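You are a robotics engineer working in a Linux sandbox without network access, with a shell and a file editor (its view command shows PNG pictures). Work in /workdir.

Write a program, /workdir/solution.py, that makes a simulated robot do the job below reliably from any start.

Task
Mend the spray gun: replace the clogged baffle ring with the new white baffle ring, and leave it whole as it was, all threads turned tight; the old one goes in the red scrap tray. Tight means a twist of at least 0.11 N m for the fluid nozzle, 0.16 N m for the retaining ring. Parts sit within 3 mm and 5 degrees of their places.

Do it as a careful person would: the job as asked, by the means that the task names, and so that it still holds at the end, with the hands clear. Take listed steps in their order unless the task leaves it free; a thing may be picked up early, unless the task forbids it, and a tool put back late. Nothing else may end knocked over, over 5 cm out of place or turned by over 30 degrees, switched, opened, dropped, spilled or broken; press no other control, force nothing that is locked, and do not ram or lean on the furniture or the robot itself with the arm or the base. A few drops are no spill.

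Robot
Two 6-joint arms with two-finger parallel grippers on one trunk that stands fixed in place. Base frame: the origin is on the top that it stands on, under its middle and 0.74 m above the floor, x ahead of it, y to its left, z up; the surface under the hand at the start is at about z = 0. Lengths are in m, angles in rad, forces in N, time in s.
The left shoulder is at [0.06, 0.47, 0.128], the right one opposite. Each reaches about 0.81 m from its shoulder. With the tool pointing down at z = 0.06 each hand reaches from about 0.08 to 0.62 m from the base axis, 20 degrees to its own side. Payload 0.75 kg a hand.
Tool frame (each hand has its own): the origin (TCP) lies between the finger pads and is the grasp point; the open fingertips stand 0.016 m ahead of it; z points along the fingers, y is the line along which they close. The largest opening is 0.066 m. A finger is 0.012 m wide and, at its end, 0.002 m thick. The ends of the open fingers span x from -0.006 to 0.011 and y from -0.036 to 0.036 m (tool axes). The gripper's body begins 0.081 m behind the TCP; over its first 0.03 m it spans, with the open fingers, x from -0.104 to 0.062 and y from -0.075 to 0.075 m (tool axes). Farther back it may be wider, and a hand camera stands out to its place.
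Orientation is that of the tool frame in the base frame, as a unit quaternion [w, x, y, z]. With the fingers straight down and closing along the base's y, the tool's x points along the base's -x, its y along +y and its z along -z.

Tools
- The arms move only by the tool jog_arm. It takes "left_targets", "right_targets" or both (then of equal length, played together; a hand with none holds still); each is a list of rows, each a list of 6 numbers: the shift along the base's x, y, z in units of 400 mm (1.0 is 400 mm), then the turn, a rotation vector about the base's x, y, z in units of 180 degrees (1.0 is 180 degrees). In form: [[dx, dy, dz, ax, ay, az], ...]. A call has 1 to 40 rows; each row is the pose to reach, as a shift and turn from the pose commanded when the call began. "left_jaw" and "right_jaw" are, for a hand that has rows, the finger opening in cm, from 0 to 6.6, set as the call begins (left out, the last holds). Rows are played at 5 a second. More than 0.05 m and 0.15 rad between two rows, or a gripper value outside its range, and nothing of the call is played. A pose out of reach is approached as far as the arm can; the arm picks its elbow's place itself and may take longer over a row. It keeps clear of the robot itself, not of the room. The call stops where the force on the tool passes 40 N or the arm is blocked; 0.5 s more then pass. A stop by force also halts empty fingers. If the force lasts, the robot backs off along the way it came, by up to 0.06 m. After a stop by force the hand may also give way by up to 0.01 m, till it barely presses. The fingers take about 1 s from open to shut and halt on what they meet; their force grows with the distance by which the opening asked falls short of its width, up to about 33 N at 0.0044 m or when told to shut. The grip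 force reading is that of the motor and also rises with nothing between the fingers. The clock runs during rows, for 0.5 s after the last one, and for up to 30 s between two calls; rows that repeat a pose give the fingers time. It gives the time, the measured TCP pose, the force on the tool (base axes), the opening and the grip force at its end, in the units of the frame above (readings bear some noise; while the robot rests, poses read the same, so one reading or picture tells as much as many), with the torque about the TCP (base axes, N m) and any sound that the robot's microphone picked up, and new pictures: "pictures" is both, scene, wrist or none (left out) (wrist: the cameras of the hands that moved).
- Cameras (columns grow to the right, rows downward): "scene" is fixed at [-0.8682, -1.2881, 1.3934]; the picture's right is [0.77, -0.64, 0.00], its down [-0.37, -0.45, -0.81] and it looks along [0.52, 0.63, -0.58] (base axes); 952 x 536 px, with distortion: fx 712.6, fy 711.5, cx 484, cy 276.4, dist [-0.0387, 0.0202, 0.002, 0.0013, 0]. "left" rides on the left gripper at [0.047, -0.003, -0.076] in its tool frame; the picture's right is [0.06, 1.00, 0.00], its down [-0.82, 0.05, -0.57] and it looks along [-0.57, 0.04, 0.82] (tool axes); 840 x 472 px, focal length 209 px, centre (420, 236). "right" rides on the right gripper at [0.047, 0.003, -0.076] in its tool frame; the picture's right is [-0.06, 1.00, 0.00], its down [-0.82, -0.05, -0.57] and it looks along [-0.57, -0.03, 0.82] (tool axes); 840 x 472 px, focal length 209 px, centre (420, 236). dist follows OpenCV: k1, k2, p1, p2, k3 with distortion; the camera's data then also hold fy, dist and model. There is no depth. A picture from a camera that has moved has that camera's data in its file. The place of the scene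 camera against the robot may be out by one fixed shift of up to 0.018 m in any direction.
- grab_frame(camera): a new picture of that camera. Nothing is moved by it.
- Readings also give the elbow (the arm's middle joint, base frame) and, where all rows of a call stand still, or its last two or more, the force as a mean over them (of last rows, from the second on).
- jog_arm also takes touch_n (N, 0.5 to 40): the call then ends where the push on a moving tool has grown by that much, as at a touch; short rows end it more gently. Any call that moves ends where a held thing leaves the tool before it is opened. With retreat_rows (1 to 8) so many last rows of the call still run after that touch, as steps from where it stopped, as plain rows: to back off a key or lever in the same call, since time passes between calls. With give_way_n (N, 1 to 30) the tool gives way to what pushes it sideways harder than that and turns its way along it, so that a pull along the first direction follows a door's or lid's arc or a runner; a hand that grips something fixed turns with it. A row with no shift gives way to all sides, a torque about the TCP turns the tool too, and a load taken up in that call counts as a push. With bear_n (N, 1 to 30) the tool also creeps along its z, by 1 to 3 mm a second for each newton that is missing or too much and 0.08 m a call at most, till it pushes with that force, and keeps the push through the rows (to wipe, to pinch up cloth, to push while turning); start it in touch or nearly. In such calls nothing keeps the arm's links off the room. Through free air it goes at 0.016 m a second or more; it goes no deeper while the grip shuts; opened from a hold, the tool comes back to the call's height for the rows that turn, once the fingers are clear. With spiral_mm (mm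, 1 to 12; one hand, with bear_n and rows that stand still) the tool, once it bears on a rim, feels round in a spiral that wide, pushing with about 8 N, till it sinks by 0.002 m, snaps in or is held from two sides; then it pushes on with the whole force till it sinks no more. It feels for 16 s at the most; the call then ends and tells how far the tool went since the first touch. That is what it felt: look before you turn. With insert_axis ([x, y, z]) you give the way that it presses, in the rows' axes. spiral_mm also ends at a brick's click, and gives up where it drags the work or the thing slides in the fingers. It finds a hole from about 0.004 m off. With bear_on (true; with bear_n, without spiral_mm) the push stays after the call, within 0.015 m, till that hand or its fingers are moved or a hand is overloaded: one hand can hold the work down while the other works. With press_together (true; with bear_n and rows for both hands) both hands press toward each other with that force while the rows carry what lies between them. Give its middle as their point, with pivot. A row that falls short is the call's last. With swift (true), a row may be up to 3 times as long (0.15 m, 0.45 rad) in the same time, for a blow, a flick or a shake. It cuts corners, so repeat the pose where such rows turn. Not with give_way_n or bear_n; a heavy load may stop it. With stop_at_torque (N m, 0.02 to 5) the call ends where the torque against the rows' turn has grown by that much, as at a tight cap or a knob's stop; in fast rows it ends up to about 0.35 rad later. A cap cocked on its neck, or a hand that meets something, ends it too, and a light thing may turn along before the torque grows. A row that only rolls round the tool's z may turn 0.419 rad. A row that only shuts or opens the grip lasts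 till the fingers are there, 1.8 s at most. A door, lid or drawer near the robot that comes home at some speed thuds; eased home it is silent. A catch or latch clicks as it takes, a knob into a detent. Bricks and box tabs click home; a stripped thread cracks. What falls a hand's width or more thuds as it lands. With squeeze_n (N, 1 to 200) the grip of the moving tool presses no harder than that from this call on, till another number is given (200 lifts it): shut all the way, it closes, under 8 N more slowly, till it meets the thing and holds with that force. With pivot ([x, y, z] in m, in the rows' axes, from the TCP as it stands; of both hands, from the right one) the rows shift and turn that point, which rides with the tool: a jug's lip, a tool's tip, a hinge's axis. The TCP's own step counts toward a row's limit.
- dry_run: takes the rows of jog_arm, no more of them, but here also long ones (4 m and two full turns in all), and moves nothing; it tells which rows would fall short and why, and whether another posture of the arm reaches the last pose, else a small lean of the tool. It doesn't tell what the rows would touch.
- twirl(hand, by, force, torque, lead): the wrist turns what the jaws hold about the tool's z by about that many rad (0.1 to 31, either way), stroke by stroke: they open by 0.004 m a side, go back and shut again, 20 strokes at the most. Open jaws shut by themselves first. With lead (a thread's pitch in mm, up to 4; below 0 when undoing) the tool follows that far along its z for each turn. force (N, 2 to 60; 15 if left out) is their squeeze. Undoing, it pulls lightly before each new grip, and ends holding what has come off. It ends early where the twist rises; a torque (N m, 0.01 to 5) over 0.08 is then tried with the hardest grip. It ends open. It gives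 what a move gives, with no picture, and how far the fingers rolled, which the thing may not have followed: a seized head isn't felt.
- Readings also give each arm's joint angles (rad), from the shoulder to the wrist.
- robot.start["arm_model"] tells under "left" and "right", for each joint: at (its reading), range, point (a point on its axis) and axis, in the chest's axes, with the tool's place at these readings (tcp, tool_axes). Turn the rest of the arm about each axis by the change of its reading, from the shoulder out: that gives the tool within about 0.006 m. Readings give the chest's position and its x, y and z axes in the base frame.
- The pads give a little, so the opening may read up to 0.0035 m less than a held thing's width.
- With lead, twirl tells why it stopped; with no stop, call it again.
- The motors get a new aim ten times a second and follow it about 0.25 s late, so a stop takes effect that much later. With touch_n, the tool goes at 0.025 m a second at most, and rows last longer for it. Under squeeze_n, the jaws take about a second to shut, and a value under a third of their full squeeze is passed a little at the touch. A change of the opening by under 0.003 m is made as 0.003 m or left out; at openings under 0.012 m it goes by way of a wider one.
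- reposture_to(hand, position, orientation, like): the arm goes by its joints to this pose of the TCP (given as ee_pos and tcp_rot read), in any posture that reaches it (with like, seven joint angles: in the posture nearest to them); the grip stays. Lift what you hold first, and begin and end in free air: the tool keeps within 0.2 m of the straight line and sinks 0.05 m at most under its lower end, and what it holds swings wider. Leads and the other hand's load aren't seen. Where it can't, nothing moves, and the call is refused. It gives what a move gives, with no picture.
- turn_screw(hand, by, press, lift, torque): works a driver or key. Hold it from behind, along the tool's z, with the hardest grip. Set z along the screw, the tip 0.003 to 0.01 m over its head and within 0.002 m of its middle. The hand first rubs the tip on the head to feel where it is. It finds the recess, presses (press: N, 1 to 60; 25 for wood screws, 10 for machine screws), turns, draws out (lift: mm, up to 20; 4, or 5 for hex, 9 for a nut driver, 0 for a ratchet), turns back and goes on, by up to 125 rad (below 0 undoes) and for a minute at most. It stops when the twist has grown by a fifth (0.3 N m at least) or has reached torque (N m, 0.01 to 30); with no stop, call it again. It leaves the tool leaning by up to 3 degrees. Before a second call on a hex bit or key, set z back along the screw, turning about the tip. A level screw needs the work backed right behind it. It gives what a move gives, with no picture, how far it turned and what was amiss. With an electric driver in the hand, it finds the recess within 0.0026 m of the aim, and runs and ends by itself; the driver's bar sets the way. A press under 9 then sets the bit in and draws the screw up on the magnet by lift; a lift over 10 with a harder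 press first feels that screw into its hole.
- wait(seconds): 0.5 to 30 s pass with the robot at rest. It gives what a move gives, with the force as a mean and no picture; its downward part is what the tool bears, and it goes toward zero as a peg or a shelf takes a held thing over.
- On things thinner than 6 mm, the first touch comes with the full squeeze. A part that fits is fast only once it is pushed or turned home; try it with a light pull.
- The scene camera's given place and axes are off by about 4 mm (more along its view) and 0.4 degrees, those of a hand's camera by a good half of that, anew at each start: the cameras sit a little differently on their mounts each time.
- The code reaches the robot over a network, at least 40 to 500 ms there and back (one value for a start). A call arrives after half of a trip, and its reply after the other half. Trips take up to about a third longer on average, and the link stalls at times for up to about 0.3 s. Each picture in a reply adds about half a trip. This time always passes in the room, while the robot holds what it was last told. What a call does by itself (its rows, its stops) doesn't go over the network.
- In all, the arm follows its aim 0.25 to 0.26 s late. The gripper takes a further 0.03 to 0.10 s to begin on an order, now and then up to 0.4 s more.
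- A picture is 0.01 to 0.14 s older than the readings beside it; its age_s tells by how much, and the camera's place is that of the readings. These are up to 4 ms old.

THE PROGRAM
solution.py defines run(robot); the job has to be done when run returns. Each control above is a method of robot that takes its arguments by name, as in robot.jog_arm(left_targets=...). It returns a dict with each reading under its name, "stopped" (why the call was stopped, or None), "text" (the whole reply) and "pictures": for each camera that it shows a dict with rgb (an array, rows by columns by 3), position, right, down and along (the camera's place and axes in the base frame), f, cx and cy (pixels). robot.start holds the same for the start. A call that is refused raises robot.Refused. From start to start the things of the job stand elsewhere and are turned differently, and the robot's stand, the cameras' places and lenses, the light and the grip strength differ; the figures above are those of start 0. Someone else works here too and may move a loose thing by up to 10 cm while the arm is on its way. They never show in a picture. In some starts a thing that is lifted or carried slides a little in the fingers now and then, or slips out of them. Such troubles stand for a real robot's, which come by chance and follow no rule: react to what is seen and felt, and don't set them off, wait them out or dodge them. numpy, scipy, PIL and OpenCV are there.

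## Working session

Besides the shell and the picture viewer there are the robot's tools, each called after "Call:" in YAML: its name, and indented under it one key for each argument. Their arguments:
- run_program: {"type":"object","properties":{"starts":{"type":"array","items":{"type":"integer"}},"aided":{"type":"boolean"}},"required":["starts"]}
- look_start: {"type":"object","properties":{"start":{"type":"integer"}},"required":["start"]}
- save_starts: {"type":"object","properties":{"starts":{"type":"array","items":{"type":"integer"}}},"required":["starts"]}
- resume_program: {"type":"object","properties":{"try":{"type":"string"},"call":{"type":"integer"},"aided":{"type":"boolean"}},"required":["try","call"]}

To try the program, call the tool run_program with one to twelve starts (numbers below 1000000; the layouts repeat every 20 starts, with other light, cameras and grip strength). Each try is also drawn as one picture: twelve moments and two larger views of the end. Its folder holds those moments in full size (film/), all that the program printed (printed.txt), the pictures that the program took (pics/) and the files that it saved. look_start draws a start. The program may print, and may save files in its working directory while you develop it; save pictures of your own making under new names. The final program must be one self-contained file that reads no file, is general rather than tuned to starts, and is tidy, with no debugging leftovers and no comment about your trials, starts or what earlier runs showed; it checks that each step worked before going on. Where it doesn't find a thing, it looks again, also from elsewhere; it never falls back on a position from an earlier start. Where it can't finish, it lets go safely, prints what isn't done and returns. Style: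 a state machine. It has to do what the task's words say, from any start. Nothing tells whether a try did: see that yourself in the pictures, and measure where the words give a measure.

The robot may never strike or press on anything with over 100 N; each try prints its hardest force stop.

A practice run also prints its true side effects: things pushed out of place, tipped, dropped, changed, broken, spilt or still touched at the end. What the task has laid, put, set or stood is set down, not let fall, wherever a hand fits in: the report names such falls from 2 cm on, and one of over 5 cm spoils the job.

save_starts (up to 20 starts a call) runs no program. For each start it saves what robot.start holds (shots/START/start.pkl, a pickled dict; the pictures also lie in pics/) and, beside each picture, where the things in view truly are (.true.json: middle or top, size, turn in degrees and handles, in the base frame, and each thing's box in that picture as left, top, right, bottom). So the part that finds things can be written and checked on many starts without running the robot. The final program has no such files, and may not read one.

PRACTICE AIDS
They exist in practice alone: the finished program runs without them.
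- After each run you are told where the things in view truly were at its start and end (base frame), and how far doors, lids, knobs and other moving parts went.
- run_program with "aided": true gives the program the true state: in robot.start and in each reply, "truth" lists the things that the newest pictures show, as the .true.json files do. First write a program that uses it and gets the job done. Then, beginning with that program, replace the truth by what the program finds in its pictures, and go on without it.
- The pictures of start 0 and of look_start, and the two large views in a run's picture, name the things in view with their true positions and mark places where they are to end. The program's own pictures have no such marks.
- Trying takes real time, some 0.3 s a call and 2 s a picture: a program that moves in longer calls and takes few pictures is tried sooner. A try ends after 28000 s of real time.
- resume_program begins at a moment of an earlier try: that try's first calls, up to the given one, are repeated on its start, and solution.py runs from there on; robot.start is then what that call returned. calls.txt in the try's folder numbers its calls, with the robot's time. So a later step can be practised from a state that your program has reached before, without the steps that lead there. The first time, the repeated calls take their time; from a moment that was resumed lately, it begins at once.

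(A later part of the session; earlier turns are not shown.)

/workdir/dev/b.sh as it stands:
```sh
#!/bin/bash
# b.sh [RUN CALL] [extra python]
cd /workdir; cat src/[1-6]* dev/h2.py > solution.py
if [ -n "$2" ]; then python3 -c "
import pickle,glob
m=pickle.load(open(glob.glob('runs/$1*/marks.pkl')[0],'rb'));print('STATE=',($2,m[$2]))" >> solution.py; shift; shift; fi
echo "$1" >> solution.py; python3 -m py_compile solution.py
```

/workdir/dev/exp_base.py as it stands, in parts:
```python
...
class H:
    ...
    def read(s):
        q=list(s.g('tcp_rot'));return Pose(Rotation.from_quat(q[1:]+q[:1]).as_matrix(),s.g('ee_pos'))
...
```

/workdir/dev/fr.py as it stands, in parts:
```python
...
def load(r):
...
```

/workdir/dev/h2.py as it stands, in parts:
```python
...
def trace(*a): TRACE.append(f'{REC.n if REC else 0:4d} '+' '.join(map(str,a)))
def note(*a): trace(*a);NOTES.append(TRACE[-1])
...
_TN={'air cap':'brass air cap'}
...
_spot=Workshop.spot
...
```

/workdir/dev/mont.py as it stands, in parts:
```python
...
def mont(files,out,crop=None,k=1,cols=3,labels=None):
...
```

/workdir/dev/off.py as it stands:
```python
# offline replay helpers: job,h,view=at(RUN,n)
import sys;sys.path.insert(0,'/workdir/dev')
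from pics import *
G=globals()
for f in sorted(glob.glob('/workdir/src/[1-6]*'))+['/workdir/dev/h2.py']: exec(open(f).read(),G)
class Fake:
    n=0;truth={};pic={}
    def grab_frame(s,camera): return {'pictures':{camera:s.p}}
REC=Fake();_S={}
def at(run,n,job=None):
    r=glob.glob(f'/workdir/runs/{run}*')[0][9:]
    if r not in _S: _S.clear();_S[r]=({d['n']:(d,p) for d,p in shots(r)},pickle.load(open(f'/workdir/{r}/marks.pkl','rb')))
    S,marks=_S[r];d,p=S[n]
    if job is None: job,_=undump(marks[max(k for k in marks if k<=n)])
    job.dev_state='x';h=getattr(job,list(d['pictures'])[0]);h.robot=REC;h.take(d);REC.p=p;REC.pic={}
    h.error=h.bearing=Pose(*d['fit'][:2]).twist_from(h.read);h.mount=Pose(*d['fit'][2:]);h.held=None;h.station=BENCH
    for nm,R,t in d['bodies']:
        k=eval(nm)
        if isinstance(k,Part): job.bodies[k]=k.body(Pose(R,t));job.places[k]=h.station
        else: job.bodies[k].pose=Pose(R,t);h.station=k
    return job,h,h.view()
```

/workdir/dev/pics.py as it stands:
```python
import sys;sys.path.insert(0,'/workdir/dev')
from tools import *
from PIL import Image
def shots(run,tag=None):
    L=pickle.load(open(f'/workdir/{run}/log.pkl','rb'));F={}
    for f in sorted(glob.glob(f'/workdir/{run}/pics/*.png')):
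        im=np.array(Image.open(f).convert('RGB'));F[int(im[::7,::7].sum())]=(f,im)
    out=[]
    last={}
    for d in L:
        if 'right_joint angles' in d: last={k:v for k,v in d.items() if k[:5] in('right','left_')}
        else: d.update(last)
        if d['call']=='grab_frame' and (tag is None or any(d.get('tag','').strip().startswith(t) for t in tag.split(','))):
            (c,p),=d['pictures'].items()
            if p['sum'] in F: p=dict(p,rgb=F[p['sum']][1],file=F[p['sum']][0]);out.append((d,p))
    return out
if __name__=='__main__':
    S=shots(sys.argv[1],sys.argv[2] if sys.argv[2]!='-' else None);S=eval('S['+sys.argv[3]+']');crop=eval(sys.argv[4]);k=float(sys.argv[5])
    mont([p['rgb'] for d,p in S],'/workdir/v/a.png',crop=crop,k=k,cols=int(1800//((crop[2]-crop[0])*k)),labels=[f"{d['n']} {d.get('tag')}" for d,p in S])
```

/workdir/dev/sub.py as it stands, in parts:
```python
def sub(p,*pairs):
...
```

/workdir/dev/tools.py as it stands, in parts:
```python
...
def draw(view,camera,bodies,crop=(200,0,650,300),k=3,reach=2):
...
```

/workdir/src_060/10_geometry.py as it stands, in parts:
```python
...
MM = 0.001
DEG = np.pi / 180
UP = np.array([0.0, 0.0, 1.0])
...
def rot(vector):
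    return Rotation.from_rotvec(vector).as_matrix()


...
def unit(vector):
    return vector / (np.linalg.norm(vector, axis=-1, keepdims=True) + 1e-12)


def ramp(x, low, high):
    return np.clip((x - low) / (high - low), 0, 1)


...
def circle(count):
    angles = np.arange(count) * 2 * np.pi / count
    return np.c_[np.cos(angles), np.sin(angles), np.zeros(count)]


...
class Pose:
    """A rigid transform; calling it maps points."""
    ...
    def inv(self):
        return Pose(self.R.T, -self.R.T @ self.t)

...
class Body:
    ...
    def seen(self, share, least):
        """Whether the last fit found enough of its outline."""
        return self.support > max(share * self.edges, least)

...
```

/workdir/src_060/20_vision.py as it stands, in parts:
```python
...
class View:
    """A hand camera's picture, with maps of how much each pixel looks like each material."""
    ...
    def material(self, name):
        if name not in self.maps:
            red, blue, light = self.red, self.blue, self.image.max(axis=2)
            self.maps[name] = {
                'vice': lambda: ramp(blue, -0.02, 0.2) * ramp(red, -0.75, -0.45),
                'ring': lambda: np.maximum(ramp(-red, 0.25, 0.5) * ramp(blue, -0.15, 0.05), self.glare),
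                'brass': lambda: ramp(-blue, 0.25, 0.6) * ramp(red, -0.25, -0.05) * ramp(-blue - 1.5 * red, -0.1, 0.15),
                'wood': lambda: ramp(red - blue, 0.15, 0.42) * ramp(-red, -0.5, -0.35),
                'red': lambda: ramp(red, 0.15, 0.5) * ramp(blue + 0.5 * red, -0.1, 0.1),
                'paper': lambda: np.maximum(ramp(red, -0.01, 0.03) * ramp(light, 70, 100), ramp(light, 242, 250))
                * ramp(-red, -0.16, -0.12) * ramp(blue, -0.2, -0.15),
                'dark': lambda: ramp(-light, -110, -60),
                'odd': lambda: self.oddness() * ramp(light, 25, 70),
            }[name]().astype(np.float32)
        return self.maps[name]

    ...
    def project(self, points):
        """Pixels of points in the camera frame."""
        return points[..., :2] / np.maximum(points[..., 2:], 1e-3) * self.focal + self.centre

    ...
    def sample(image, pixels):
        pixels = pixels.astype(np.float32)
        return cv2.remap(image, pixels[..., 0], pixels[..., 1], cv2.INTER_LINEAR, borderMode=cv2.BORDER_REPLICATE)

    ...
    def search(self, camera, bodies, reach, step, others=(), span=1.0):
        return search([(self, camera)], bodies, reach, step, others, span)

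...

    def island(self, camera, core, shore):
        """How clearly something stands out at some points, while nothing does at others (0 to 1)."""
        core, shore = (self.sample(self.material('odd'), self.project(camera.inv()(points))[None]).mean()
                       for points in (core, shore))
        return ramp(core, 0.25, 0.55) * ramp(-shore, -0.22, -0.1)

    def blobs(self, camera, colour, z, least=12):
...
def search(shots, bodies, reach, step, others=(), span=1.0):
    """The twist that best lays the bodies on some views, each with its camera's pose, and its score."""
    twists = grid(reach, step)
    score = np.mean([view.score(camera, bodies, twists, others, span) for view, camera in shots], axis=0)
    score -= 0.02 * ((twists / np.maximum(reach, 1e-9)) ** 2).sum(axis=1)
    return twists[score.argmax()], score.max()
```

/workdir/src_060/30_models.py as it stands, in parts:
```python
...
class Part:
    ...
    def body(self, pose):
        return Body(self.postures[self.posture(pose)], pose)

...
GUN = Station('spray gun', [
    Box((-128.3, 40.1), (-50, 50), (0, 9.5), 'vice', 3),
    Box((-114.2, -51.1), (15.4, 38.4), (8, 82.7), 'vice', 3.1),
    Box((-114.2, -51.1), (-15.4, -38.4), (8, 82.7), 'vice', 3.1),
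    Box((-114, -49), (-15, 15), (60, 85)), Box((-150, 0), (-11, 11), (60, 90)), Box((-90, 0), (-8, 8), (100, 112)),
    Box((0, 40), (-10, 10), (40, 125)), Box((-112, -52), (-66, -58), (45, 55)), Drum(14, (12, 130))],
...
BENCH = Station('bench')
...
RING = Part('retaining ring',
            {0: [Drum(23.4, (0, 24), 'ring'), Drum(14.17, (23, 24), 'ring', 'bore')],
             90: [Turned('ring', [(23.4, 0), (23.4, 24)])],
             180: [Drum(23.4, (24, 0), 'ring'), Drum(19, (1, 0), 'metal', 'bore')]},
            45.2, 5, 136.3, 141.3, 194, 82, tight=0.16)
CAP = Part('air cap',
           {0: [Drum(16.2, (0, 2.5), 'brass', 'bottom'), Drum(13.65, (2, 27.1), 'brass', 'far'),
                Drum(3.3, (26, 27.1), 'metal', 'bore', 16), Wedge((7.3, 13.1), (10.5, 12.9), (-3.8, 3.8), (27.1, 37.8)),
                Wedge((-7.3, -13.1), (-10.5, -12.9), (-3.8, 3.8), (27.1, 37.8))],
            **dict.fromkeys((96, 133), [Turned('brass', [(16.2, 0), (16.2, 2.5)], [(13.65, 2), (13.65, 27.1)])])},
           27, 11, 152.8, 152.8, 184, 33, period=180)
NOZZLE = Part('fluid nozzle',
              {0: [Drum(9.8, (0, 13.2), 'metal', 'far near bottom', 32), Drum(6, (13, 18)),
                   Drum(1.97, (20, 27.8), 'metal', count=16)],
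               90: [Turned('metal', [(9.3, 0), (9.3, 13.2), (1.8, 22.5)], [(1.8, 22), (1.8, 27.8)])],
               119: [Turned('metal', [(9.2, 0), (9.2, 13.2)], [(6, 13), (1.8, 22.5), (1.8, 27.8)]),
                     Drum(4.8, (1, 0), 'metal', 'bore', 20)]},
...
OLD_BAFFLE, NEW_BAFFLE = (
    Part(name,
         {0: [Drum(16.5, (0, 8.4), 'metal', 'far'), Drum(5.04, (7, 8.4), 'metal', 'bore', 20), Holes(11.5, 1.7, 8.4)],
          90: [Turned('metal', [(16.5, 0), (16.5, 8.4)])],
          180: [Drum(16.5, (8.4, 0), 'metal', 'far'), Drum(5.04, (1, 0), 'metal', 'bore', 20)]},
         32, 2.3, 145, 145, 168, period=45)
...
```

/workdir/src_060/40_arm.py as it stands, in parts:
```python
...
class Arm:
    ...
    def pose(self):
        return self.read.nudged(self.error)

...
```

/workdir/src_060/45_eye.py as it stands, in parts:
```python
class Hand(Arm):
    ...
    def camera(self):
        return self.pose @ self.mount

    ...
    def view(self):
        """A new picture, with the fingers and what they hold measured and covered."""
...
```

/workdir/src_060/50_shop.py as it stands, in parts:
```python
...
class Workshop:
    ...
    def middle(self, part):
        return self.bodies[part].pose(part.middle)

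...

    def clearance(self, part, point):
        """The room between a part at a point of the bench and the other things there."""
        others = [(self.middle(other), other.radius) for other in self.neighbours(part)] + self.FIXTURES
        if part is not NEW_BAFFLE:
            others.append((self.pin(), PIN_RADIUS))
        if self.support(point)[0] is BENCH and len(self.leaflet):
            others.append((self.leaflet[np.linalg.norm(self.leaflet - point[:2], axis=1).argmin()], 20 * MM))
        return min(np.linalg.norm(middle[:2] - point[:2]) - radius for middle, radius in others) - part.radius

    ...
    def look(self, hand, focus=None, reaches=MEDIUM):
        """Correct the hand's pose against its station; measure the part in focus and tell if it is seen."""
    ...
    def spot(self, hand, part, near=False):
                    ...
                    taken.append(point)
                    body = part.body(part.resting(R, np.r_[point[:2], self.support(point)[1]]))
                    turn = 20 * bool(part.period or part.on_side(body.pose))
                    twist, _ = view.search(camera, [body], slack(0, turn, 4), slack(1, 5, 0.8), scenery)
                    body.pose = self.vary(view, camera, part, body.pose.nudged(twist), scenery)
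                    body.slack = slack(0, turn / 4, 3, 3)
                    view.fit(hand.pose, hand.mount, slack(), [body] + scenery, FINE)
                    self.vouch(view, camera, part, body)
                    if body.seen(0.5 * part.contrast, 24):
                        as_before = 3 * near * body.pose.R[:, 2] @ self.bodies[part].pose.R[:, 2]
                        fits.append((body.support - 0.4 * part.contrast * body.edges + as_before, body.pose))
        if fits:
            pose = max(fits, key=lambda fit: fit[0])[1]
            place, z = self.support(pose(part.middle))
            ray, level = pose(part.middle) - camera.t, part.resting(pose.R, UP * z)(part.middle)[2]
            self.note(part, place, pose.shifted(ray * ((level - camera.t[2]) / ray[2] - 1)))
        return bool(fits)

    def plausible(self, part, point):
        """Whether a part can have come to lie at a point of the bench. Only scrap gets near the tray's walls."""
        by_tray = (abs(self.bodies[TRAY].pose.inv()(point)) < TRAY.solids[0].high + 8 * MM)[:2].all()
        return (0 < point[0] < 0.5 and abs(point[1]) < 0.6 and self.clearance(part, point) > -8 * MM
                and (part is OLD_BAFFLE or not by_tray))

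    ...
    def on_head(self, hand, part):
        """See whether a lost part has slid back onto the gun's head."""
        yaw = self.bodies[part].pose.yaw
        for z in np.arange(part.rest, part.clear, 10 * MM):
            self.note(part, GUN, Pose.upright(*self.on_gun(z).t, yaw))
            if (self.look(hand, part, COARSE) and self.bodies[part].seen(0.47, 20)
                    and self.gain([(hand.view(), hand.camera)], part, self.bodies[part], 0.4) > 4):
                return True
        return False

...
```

View /workdir/v/b.png

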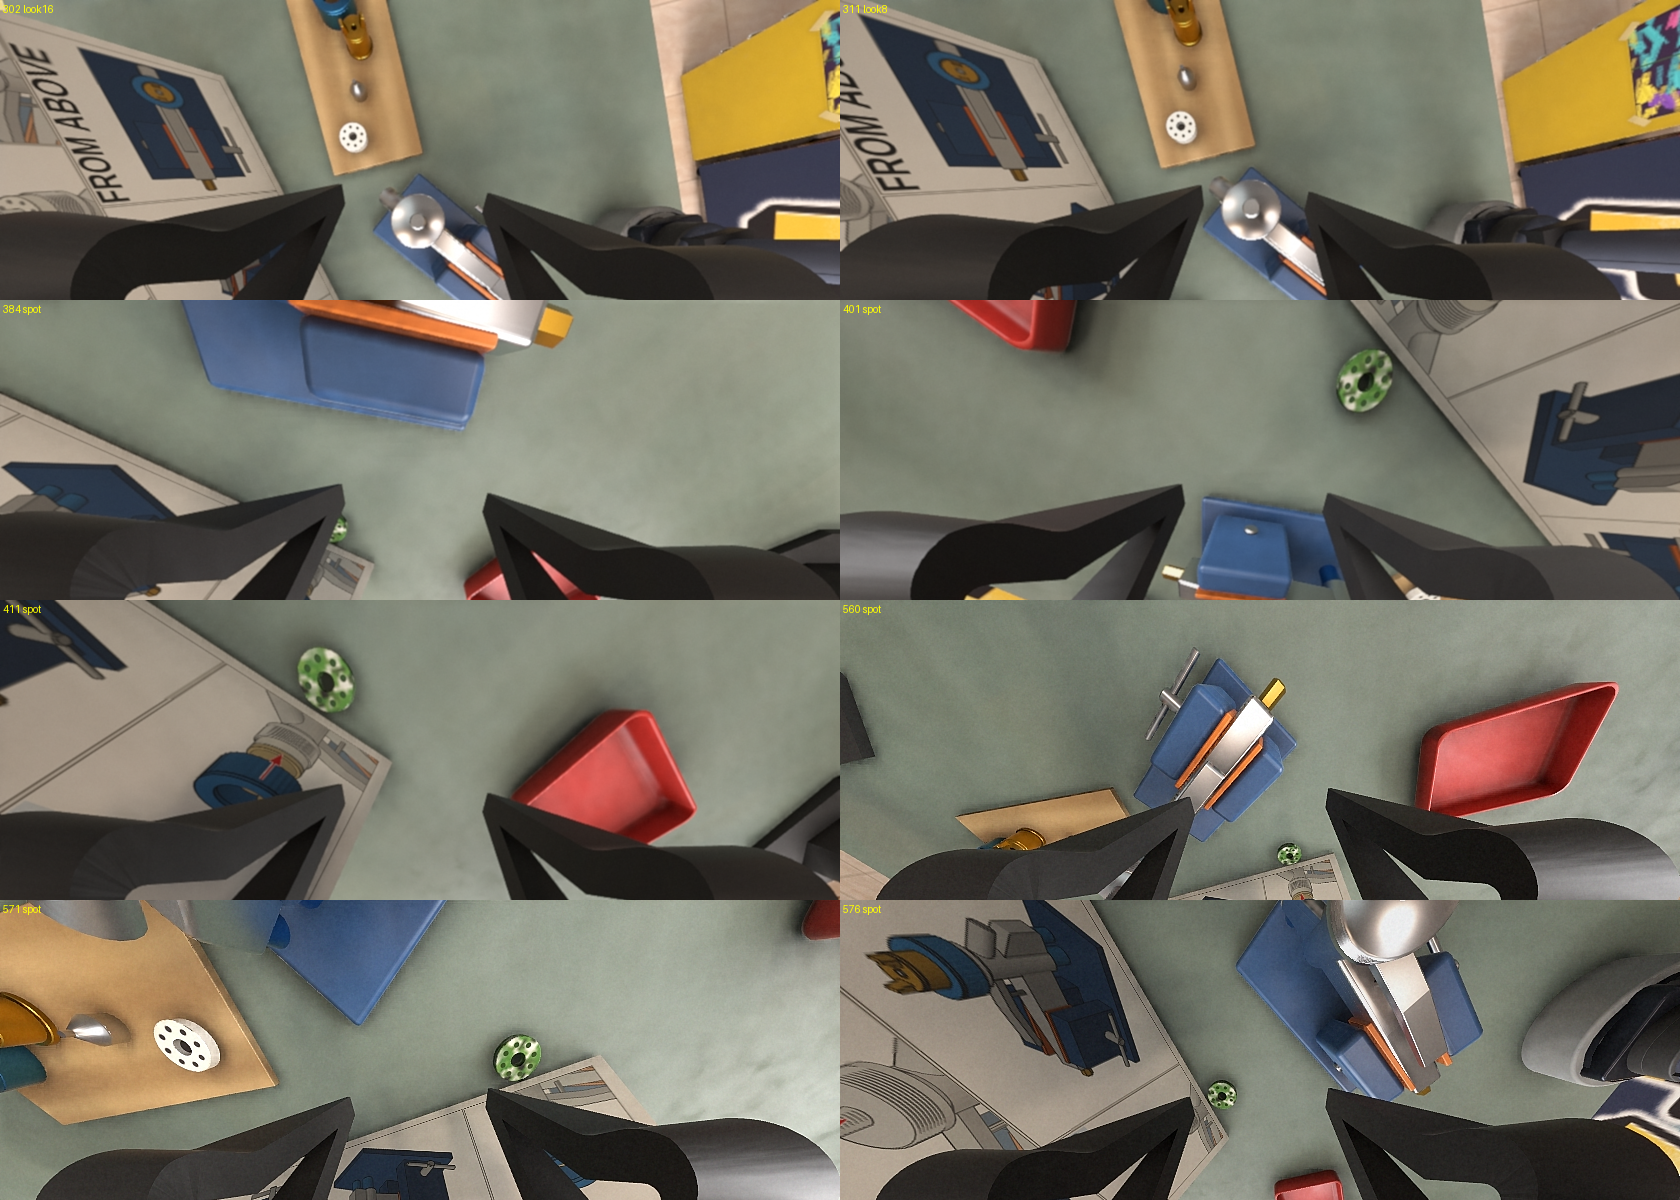

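View /workdir/v/a.png

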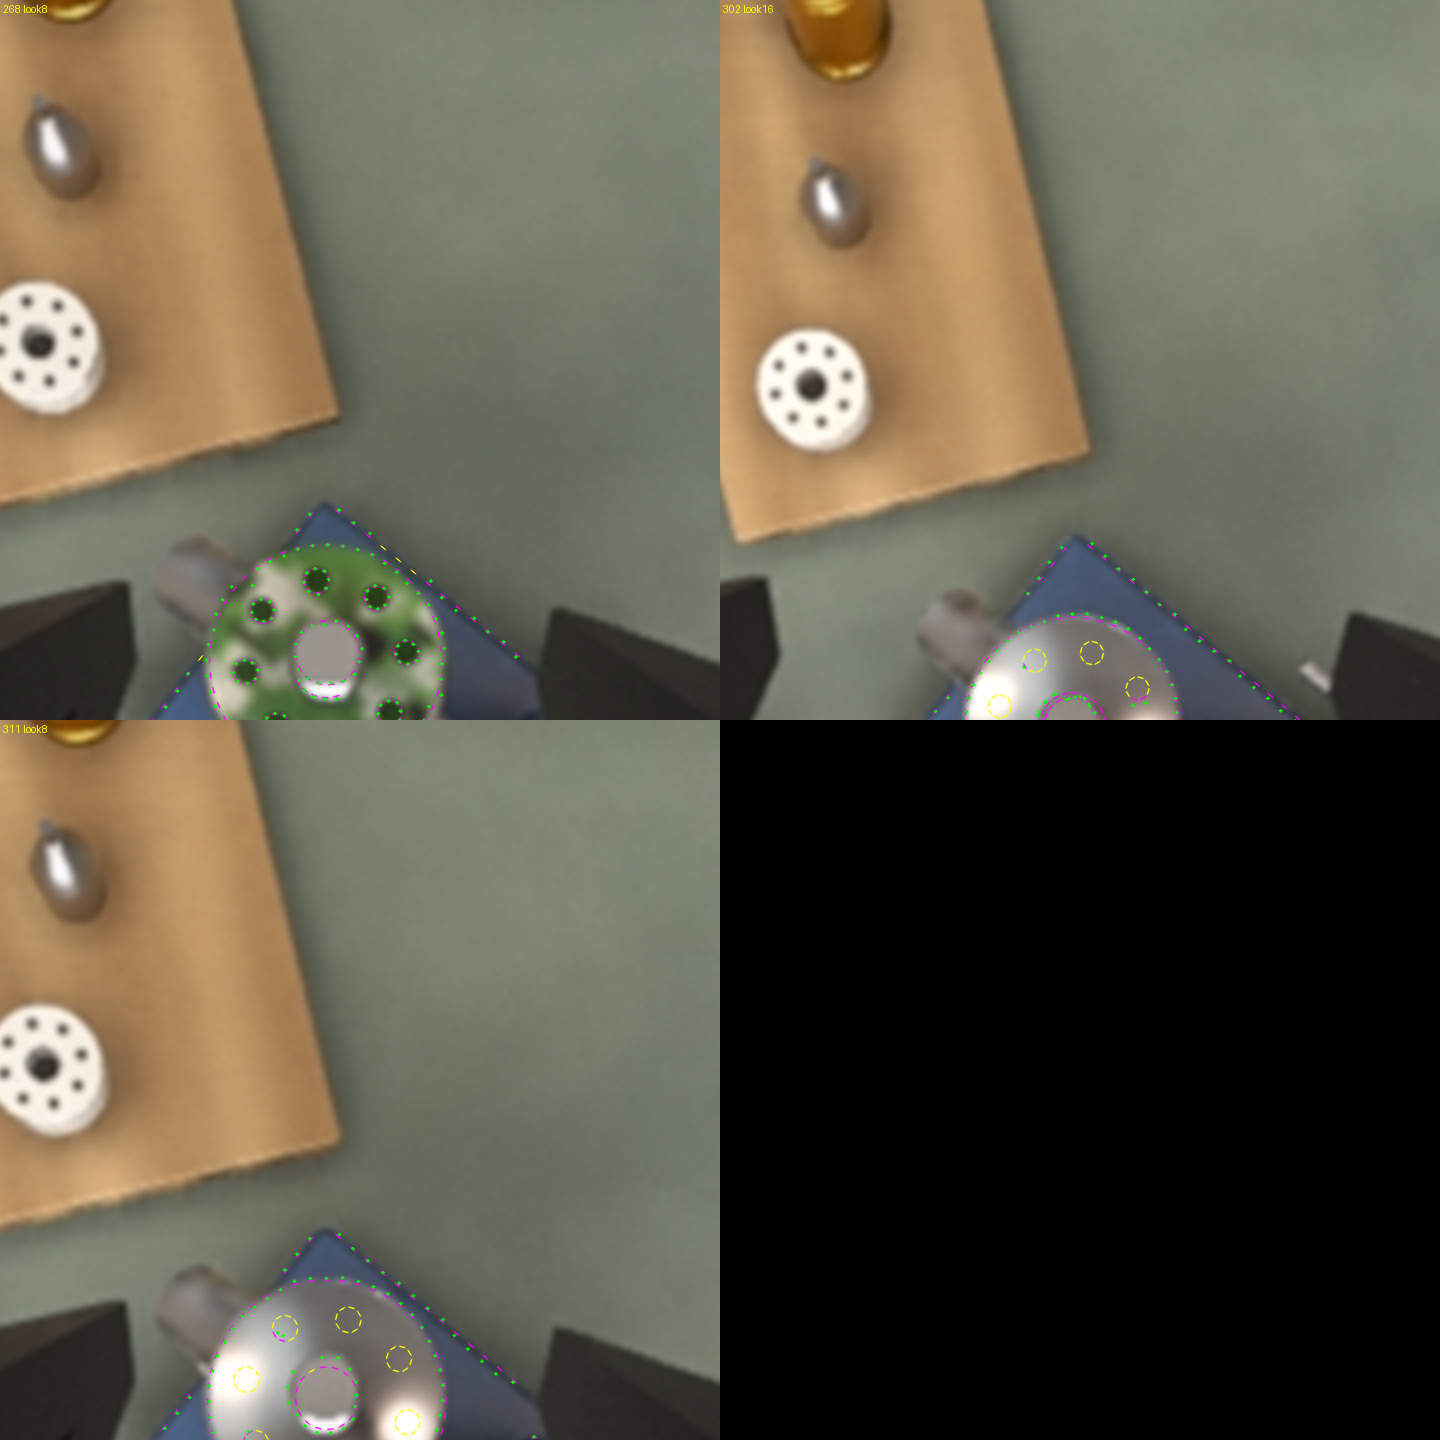

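```bash
cd /workdir; cat > /tmp/a.py <<'E'
exec(open('/workdir/dev/off.py').read())
for n in (401,411,571,576):
    job,h,v=at('061_start4014',n)
    p=np.array([.373,.009,0])
    print(n,job.clearance(OLD_BAFFLE,p), np.linalg.norm(job.leaflet-p[:2],axis=1).min())
    job.note(OLD_BAFFLE,None,Pose(t=[.27,-.1,.15]))
    L=job.leaflet
    for lf in (L,L+[.02,0]):
        job.leaflet=lf
        ok=_spot(job,h,OLD_BAFFLE);b=job.bodies[OLD_BAFFLE];print('  ',ok,job.middle(OLD_BAFFLE)*1e3,b.pose.tilt/DEG)
E
python3 /tmp/a.py; for r in runs/05[0-9]* runs/06*; do echo -n "$(grep -c ' spot ' $r/trace.txt 2>/dev/null) "; done; cat dev/t17.py | head -30; du -sh runs; df -h /workdir | tail -1
```

```text
401 -0.019470613634073583 0.017029386365926418
   False [ 270.  -100.   154.2] 0.0
   True [369.7   8.7   4.2] 1.2074182697257333e-06
411 -0.019470613634073583 0.017029386365926418
   False [ 270.  -100.   154.2] 0.0
   True [375.8   3.9   4.2] 1.2074182697257333e-06
571 -0.019470613634073583 0.017029386365926418
   True [361.2   8.9  16.5] 89.99999999999999
   True [366.3  16.    4.2] 8.537736462515939e-07
576 -0.019470613634073583 0.017029386365926418
   True [360.1  11.9   4.2] 0.0
   True [369.6  21.7   4.2] 0.0
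98 4 2 206 72 16 7 7 14 4 13 16 4 0 0 0 0 0 0 0 0 4 0 2 0 0 0 4 7 2 13 12 7 6 235 0 11 # t17.py : the real spot(near) on recorded views of the nozzle
import sys;sys.path.insert(0,'/workdir/dev')
from pics import *
from multiprocessing import Pool
G=globals()
for f in sorted(glob.glob('/workdir/src/[1-6]*'))+['/workdir/dev/h2.py']: exec(open(f).read(),G)
class Fake:
    n=0;truth={};pic={}
    def grab_frame(s,camera): return {'pictures':{camera:s.p}}
REC=Fake()
N=pickle.load(open('/workdir/v/noz.pkl','rb'))
def work(r):
    ns={x['n']:x for x in N if x['run']==r};marks=pickle.load(open(f'/workdir/{r}/marks.pkl','rb'));out=[]
    for d,p in shots(r):
        if d['n'] in ns:
            x=ns[d['n']];job,_=undump(marks[max(k for k in marks if k<=d['n'])]);job.bodies[BENCH]=Body([],Pose())
            h=getattr(job,list(d['pictures'])[0]);h.robot=REC;h.take(d);REC.p=p;REC.pic={}
            h.error=h.bearing=Pose(*d['fit'][:2]).twist_from(h.read);h.mount=Pose(*d['fit'][2:]);h.held=None;h.station=BENCH
            for nm,R,t in d['bodies']:
                k=eval(nm);job.bodies[k].pose=Pose(R,t)
            job.note(NOZZLE,None,Pose(t=x['c']));job.level(h,h.view());ok=_spot(job,h,NOZZLE,True);P=job.bodies[NOZZLE].pose
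            out.append((r[5:],d['n'],x['T'],round(NOZZLE.posture(P)/DEG) if ok else -1,np.linalg.norm((job.middle(NOZZLE)-x['c'])[:2])/MM,x['dist']/MM,d['tag']))
    return out
R=sum(Pool(2).map(work,sorted({x['run'] for x in N})),[])
for T in (0,90,119): print(T,[sum(x[2]==T and x[3]==k and (k<0 or x[4]<20) for x in R) for k in (0,90,119,-1)],'far',sum(x[2]==T and x[3]>=0 and x[4]>=20 for x in R))
print([(x[0][:3],x[1],x[2],x[3],round(x[4]),round(x[5])) for x in R if x[3]<0 or x[4]>=20 or (x[2]==0)!=(x[3]==0)])
14G	runs
/dev/vda        252G   16G   66G  20% /
```

```bash
cd /workdir; cat > /tmp/a.py <<'E'
exec(open('/workdir/dev/off.py').read())
from multiprocessing import Pool
def work(r):
    for d,p in shots(r):
        if d.get('state')=='scrap the old baffle' and d.get('focus')=='OLD_BAFFLE' and d['tag'].strip()=='look8':
            v=View(p);W=Pose(*d['fit'][:2])@Pose(*d['fit'][2:]);b=[b for b in d['bodies'] if b[0]=='OLD_BAFFLE'][0]
            px=v.project(W.inv()(b[2])).astype(int)
            return draw(v,W,[],crop=(px[0]-45,px[1]-45,px[0]+45,px[1]+45),k=2),r[-4:]
R=[x for x in Pool(2,maxtasksperchild=1).map(work,[x[9:] for x in sorted(glob.glob('/workdir/runs/058*')+glob.glob('/workdir/runs/061*'))],chunksize=1) if x]
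mont([x[0] for x in R],'/workdir/v/a.png',cols=7,labels=[x[1] for x in R])
E
time python3 /tmp/a.py; cat dev/pics.py
```

```text
import sys;sys.path.insert(0,'/workdir/dev')
from tools import *
from PIL import Image
def shots(run,tag=None):
    L=pickle.load(open(f'/workdir/{run}/log.pkl','rb'));F={}
    for f in sorted(glob.glob(f'/workdir/{run}/pics/*.png')):
        im=np.array(Image.open(f).convert('RGB'));F[int(im[::7,::7].sum())]=(f,im)
    out=[]
    last={}
    for d in L:
        if 'right_joint angles' in d: last={k:v for k,v in d.items() if k[:5] in('right','left_')}
        else: d.update(last)
        if d['call']=='grab_frame' and (tag is None or any(d.get('tag','').strip().startswith(t) for t in tag.split(','))):
            (c,p),=d['pictures'].items()
            if p['sum'] in F: p=dict(p,rgb=F[p['sum']][1],file=F[p['sum']][0]);out.append((d,p))
    return out
if __name__=='__main__':
    S=shots(sys.argv[1],sys.argv[2] if sys.argv[2]!='-' else None);S=eval('S['+sys.argv[3]+']');crop=eval(sys.argv[4]);k=float(sys.argv[5])
    mont([p['rgb'] for d,p in S],'/workdir/v/a.png',crop=crop,k=k,cols=int(1800//((crop[2]-crop[0])*k)),labels=[f"{d['n']} {d.get('tag')}" for d,p in S])
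real	0m44.365s
user	1m15.164s
sys	0m5.287s
```

View /workdir/v/a.png

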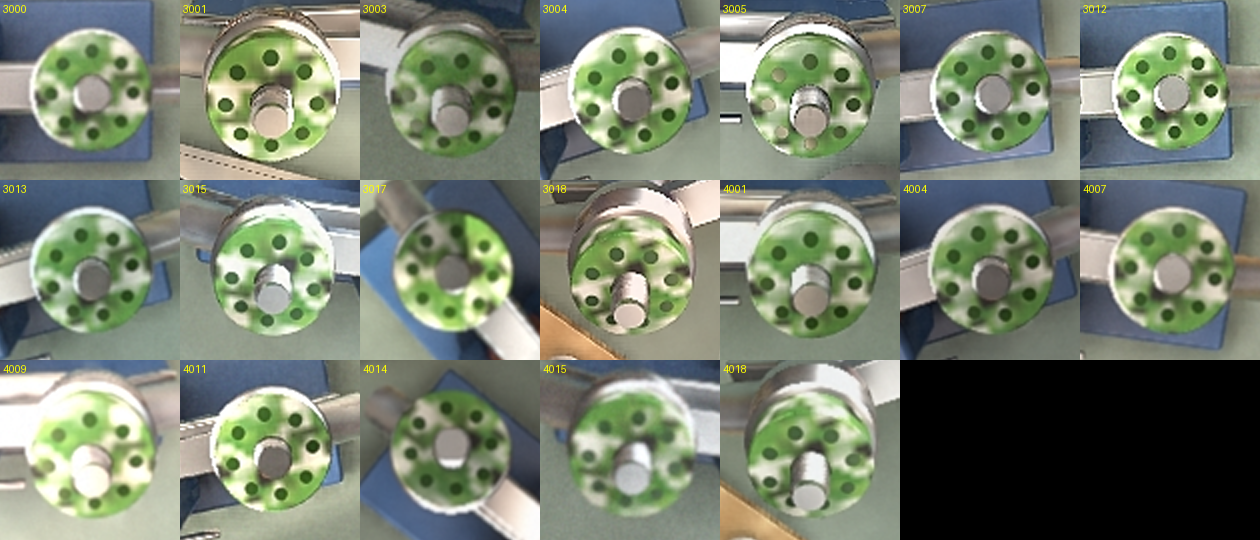

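```bash
cd /workdir; cat > /tmp/b.py <<'E'
import re,glob,numpy as np,collections
D=collections.defaultdict(list)
for f in sorted(glob.glob('runs/0[456]*/trace.txt')):
    for l in open(f):
        m=re.search(r'(\d+) [lr] look(\d+) (True|False).* GUN\d+/\d+.* (OLD|NEW)(\d+)/(\d+) \| ring\[ *(\S+) +(\S+) +(\S+) *\].*true \[.*\] z(\d+)',l)
        if m and 'held' not in l:
            D[m[4],int(m[10])>100,m[2]].append((round(int(m[5])/int(m[6]),2),f[5:18],m[1]))
for k in sorted(D):
    L=sorted(D[k]);print(k,len(L),np.percentile([x[0] for x in L],[0,1,5,50,95,100]).round(2),L[:3] if k[1] else L[-3:])
E
python3 /tmp/b.py; grep -H 'clogged.* true .* t\(1[5-8][0-9]\|[89][0-9]\)\b' runs/0*/trace.txt | cut -c1-200 | awk -F: '{c[$1]++; if(c[$1]<3) print}' | head -20
```

```text
('NEW', False, '16') 30 [0.11 0.11 0.13 0.26 0.79 0.88] [(0.75, '046_start2019', '450'), (0.83, '046_start2019', '493'), (0.88, '046_start2019', '613')]
('NEW', False, '8') 18 [0.42 0.43 0.49 0.67 0.86 0.86] [(0.85, '046_start2019', '456'), (0.86, '046_start2019', '495'), (0.86, '046_start2019', '497')]
('NEW', True, '16') 2 [0.97 0.97 0.97 0.98 0.99 0.99] [(0.97, '061_start4018', '427'), (0.99, '040_start24/t', '358')]
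('NEW', True, '8') 96 [0.63 0.63 0.81 0.98 1.   1.  ] [(0.63, '046_start2008', '465'), (0.63, '046_start2008', '466'), (0.78, '058_start3017', '420')]
('OLD', False, '16') 21 [0.28 0.3  0.38 0.44 0.5  0.51] [(0.5, '061_start4014', '341'), (0.5, '061_start4014', '840'), (0.51, '061_start4014', '346')]
('OLD', False, '8') 9 [0.37 0.38 0.4  0.47 0.5  0.5 ] [(0.48, '061_start4014', '360'), (0.49, '061_start4014', '355'), (0.5, '061_start4014', '316')]
('OLD', True, '16') 59 [0.63 0.67 0.76 0.93 0.97 0.97] [(0.63, '046_start2010', '679'), (0.7, '053_start2046', '259'), (0.71, '046_start2010', '683')]
('OLD', True, '8') 165 [0.48 0.53 0.69 0.92 0.98 1.  ] [(0.48, '046_start2010', '692'), (0.49, '046_start2010', '690'), (0.55, '046_start2010', '688')]
```

```bash
cd /workdir; cat > dev/t23.py <<'E'
# t23.py RUNS : green share inside the clogged baffle's outline, in looks and spots
exec(open('/workdir/dev/off.py').read())
from multiprocessing import Pool
import re
cv2.setNumThreads(1)
def work(r):
    out=[]
    try: S=shots(r)
    except Exception: return out
    T={int(l.split()[0]):l for l in open(f'/workdir/{r}/trace.txt') if re.match(r' *\d+ [lr] (look|spot)',l)}
    for d,p in S:
        l=T.get(d['n'],'');m=re.search(r'spot clogged baffle ring True \[(.*?)\] t(\d+) a(\S+)',l)
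        if 'fit' not in d: continue
        W=Pose(*d['fit'][:2])@Pose(*d['fit'][2:])
        if m:
            c=np.array(m[1].split(),float)*MM;R=rot(unit(np.cross(UP,rot(UP*float(m[3])*DEG)[:,0]))*int(m[2])*DEG);P=Pose(R,c-R@OLD_BAFFLE.middle);kind='spot'
        elif d.get('focus')=='OLD_BAFFLE' and ' True' in l[:22]:
            b=[b for b in d['bodies'] if b[0]=='OLD_BAFFLE']
            if not b: continue
            P=Pose(*b[0][1:]);kind='gun' if P.t[2]>.1 else 'low'
        else: continue
        t=re.search(r'true \[(.*?)\] z(\S+)',l);true=bool(t) and np.linalg.norm(np.array(t[1].split(),float)*MM-P.t[:2])<.03
        v=View(p);paint=(ramp(-v.red,.15,.28)*ramp(-v.blue,.25,.45)).astype(np.float32)
        g=v.sample(paint,v.project(W.inv()(P(circle(24)*12*MM+OLD_BAFFLE.middle)))[None]).mean()
        out.append((kind,bool(true),round(float(g),2),r[5:],d['n']))
    return out
runs=[x[9:] for a in sys.argv[1:] for x in sorted(glob.glob(f'/workdir/runs/{a}*'))]
R=sum(Pool(2,maxtasksperchild=1).map(work,runs,chunksize=1),[])
for k in sorted({x[:2] for x in R}):
    L=sorted([x[2:] for x in R if x[:2]==k],reverse=not k[1]);print(k,len(L),np.percentile([x[0] for x in L],[0,5,50,95,100]).tolist(),L[:6])
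E
time python3 dev/t23.py 03 04 05 06
```

```text
('gun', False) 29 [0.0, 0.0, 0.0, 0.0, 0.0] [(0.0, '061_start4014', 1529), (0.0, '061_start4014', 1528), (0.0, '061_start4014', 1214), (0.0, '061_start4014', 1213), (0.0, '061_start4014', 1212), (0.0, '061_start4014', 1195)]
('gun', True) 298 [0.05, 0.14, 0.51, 0.58, 0.66] [(0.05, '053_start2046', 259), (0.07, '031_start3', 293), (0.07, '031_start3', 296), (0.07, '031_start5', 269), (0.09, '031_start5', 276), (0.09, '061_start4009', 410)]
('low', True) 124 [0.03, 0.27, 0.45, 0.54, 0.58] [(0.03, '061_start4014', 590), (0.18, '061_start4001', 352), (0.19, '061_start4014', 595), (0.22, '061_start4014', 587), (0.24, '058_start3001', 290), (0.26, '046_start2007', 343)]
('spot', False) 40 [0.0, 0.0, 0.0, 0.0, 0.0] [(0.0, '061_start4014', 1814), (0.0, '061_start4014', 1809), (0.0, '061_start4014', 1804), (0.0, '061_start4014', 1799), (0.0, '061_start4014', 1777), (0.0, '061_start4014', 1760)]
('spot', True) 11 [0.11, 0.175, 0.3, 0.5, 0.53] [(0.11, '061_start4014', 1743), (0.24, '061_start4014', 576), (0.25, '053_start2039', 317), (0.28, '053_start2039', 369), (0.3, '053_start2039', 322), (0.3, '061_start4014', 560)]
real	3m22.801s
user	5m18.706s
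sys	0m21.612s
```

```bash
cd /workdir; cat > /tmp/e.py <<'E'
import sys;sys.path.insert(0,'/workdir/dev')
from sub import sub
sub('src/20_vision.py',
 ("""                'dark': lambda:""","""                'paint': lambda: ramp(-red, 0.12, 0.25) * ramp(-blue, 0.22, 0.4),
                'dark': lambda:"""),
 ("""    def island(self, camera, core, shore):
        \"\"\"How clearly something stands out at some points, while nothing does at others (0 to 1).\"\"\"
        core, shore = (self.sample(self.material('odd'), self.project(camera.inv()(points))[None]).mean()
                       for points in (core, shore))
        return ramp(core, 0.25, 0.55) * ramp(-shore, -0.22, -0.1)
""","""    def share(self, camera, colour, points):
        \"\"\"How much of a material shows at some points (0 to 1).\"\"\"
        return self.sample(self.material(colour), self.project(camera.inv()(points))[None]).mean()

    def island(self, camera, core, shore):
        \"\"\"How clearly something stands out at some points, while nothing does at others (0 to 1).\"\"\"
        return ramp(self.share(camera, 'odd', core), 0.25, 0.55) * ramp(-self.share(camera, 'odd', shore), -0.22, -0.1)
"""))
sub('src/50_shop.py',
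 ("""    def clearance(self, part, point):
        \"\"\"The room between a part at a point of the bench and the other things there.\"\"\"""",
  """    def clearance(self, part, point, berth=20 * MM):
        \"\"\"The room between a part at a point of the bench and the other things there, giving the leaflet a berth.\"\"\""""),
 ("argmin()], 20 * MM))","argmin()], berth))"),
 ("self.clearance(part, point) > -8 * MM","self.clearance(part, point, 0) > -8 * MM"),
 ("""                    if body.seen(0.5 * part.contrast, 24):
""","""                    green = view.share(camera, 'paint', body.pose(part.middle + circle(24) * 0.7 * part.radius))
                    if body.seen(0.5 * part.contrast, 24) and (part is not OLD_BAFFLE or green > 0.04):
"""),
 ("""        yaw = self.bodies[part].pose.yaw
        for z in np.arange(part.rest""","""        yaw = self.bodies[part].pose.yaw
        share = 0.6 if part in (OLD_BAFFLE, NEW_BAFFLE) else 0.47       # the bare neck is much like a baffle
        for z in np.arange(part.rest"""),
 ("self.bodies[part].seen(0.47, 20)","self.bodies[part].seen(share, 20)"))
E
python3 /tmp/e.py; awk 'length>120' src/*
cat > dev/t24.py <<'E'
# t24.py RUNS : replay recorded spots; compare with the recorded result and the last known truth
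exec(open('/workdir/dev/off.py').read())
from multiprocessing import Pool
import re
cv2.setNumThreads(1)
P={p.name:p for p in (RING,CAP,NOZZLE,OLD_BAFFLE,NEW_BAFFLE)}
def work(a):
    r,k=a;out=[]
    T=[m for m in (re.match(r' *(\d+) [lr] spot (.*?) (True|False) \[(.*?)\] t(\d+).* rel\[(.*?)\]',l) for l in open(f'/workdir/runs/{r}/trace.txt')) if m][k::2]
    if not T: return out
    truth={};TT={}
    for d in pickle.load(open(f'/workdir/runs/{r}/log.pkl','rb'))[::-1]:
        for t in d.get('truth') or []:
            if 'centre' in t: truth[t['name']]=t
        TT[d['n']]=dict(truth)
    for m in T:
        n=int(m[1]);part=P[m[2]];t=TT[n].get(_TN.get(part.name,part.name))
        if not t or float(m[6].split()[0])<230: continue
        job,h,v=at(r,n)
        if h.station is not BENCH: continue
        job.places[part]=None;ok=_spot(job,h,part);c=np.array(t['centre'][:2])
        kind=lambda ok,p:'-' if not ok else 'hit' if np.linalg.norm(p[:2]-c)<.025 else 'false'
        out.append((part.name,kind(m[3]=='True',np.array(m[4].split(),float)*MM),kind(ok,job.middle(part)),r,n,(job.middle(part)/MM).round().tolist(),round(job.bodies[part].pose.tilt/DEG),t['tilt']))
    return out
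runs=[(x.split('/')[-1],k) for a in sys.argv[1:] for x in sorted(glob.glob(f'/workdir/runs/{a}*')) for k in (0,1)]
R=sum(Pool(2,maxtasksperchild=1).map(work,runs,chunksize=1),[])
for k,c in sorted(collections.Counter(x[:3] for x in R).items()): print(k,c,[x[3:] for x in R if x[:3]==k][:6] if k[1]!=k[2] or k[2]=='hit' and 'clog' in k[0] else '')
E
time python3 dev/t24.py 053 06
```

```text
Still running in the background as job /tmp/bash_jobs.1000/099bc74d25fb (pid 14062).
```

```bash
cat /tmp/bash_jobs.1000/099bc74d25fb/stdout /tmp/bash_jobs.1000/099bc74d25fb/stderr
```

```text
('air cap', '-', 'hit') 1 [('061_start4004', 197, [183.0, -211.0, 15.0], 96, 110)]
('air cap', 'hit', 'hit') 9 
('clogged baffle ring', '-', '-') 72 
('clogged baffle ring', '-', 'hit') 30 [('061_start4014', 545, [367.0, 15.0, 4.0], 0, 0), ('061_start4014', 566, [367.0, 16.0, 4.0], 0, 0), ('061_start4014', 634, [381.0, 8.0, 4.0], 0, 0), ('061_start4014', 688, [382.0, 19.0, 16.0], 90, 0), ('061_start4014', 803, [375.0, 16.0, 4.0], 0, 0), ('061_start4014', 863, [381.0, 10.0, 4.0], 0, 0)]
('clogged baffle ring', 'false', '-') 17 [('061_start4014', 519, [189.0, 577.0, 4.0], 180, 0), ('061_start4014', 529, [310.0, 582.0, 4.0], 180, 0), ('061_start4014', 757, [181.0, 584.0, 17.0], 90, 0), ('061_start4014', 767, [282.0, 587.0, 17.0], 90, 0), ('061_start4014', 823, [357.0, -6.0, 16.0], 90, 0), ('061_start4014', 1011, [313.0, -58.0, 16.0], 90, 0)]
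('clogged baffle ring', 'false', 'hit') 8 [('061_start4014', 449, [380.0, 4.0, 4.0], 0, 0), ('061_start4014', 1051, [361.0, 7.0, 4.0], 0, 0), ('061_start4014', 1485, [378.0, 28.0, 4.0], 0, 0), ('061_start4014', 1518, [376.0, 25.0, 4.0], 0, 0), ('061_start4014', 1804, [380.0, 33.0, 4.0], 0, 0), ('061_start4014', 818, [360.0, 3.0, 16.0], 90, 0)]
('clogged baffle ring', 'hit', 'hit') 6 [('053_start2039', 306, [229.0, 89.0, 4.0], 0, 0), ('053_start2039', 375, [232.0, 241.0, 8.0], 0, 0), ('053_start2039', 369, [231.0, 244.0, 8.0], 0, 0), ('061_start4014', 576, [370.0, 22.0, 4.0], 0, 0), ('061_start4014', 571, [366.0, 16.0, 4.0], 0, 0), ('061_start4014', 1743, [365.0, 2.0, 17.0], 90, 0)]
('fluid nozzle', '-', '-') 2 
('fluid nozzle', '-', 'hit') 1 [('061_start4018', 546, [225.0, -324.0, 18.0], 90, 120)]
('fluid nozzle', 'hit', '-') 3 [('053_start2043', 320, [235.0, -90.0, 10.0], 90, 90), ('053_start2043', 385, [231.0, -136.0, 211.0], 5, 0), ('060_start3006', 322, [230.0, -120.0, 10.0], 90, 119)]
('fluid nozzle', 'hit', 'false') 1 [('053_start2030', 304, [311.0, -154.0, 10.0], 90, 90)]
('fluid nozzle', 'hit', 'hit') 25 
('retaining ring', '-', '-') 141 
('retaining ring', '-', 'false') 1 [('053_start2028', 567, [241.0, -332.0, 22.0], 180, 90)]
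('retaining ring', 'hit', 'hit') 62 
('white baffle ring', 'hit', 'hit') 27 

real	16m4.458s
user	31m7.602s
sys	0m13.974s
```

```bash
cd /workdir; dev/b.sh 061_start4014 295 'TROUBLES=8;STOP="fit the new baffle"'; tail -c 200 solution.py | tail -1
```

```text
TROUBLES=8;STOP="fit the new baffle"
```

Call:
resume_program:
  try: "runs/061_start4014"
  call: 295
  aided: true

```text
start 4014: the program ran to its end; ended at 864 s after 78 calls; force stops 0; side effects: none; picture: runs/062_start4014/film.png
truly, at the start (base frame, m): spray gun vice middle [0.229, -0.06, 0.083], turned -53.0 degrees; white baffle ring middle [0.32, -0.22, 0.019], turned -90.0 degrees; brass air cap middle [0.267, -0.1, 0.173], turned -53.0 degrees; fluid nozzle middle [0.267, -0.1, 0.167], turned -53.0 degrees; retaining ring middle [0.267, -0.1, 0.149], turned -53.0 degrees; red scrap tray inside top [0.279, 0.224, 0.004], turned -83.0 degrees; gun parts board middle [0.3, -0.295, 0.011], turned -90.0 degrees; spray gun leaflet middle [0.517, -0.115, 0.133], turned -79.0 degrees; red scrap tray middle [0.279, 0.224, 0.014], turned -83.0 degrees
truly, at the end (base frame, m): spray gun vice middle [0.229, -0.061, 0.083], turned -53.0 degrees; white baffle ring middle [0.32, -0.22, 0.019], turned -90.0 degrees; brass air cap middle [0.285, -0.33, 0.027], turned 6.0 degrees; fluid nozzle middle [0.3, -0.274, 0.022], turned 4.0 degrees; retaining ring middle [0.3, -0.376, 0.02], turned -2.0 degrees; clogged baffle ring middle [0.28, 0.223, 0.009], turned 177.0 degrees; red scrap tray inside top [0.279, 0.224, 0.004], turned -83.0 degrees; red scrap tray middle [0.279, 0.224, 0.014], turned -83.0 degrees; gun parts board middle [0.3, -0.295, 0.011], turned -90.0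 degrees; spray gun leaflet middle [0.517, -0.115, 0.133], turned -79.0 degrees; first print browser page middle [0.362, -0.742, 0.553], turned to -44.0 degrees (shut -55.0, open 55.0)
truly, parts that move: first print browser page turns from -55 (shut) to 55 (open) degrees: -44 at the start, -44 to -44 on the way, -44 at the end

END fit the new baffle 373 cpu 37
```

```bash
cd /workdir; cp -r src src_062; cat src/[1-6]* > solution.py; python3 -m py_compile solution.py; python3 -m pyflakes solution.py 2>/dev/null; wc solution.py; grep -n 'open(\|pickle\|truth' solution.py; cp solution.py good_063.py
```

```text
  2065  12588 106642 solution.py
```

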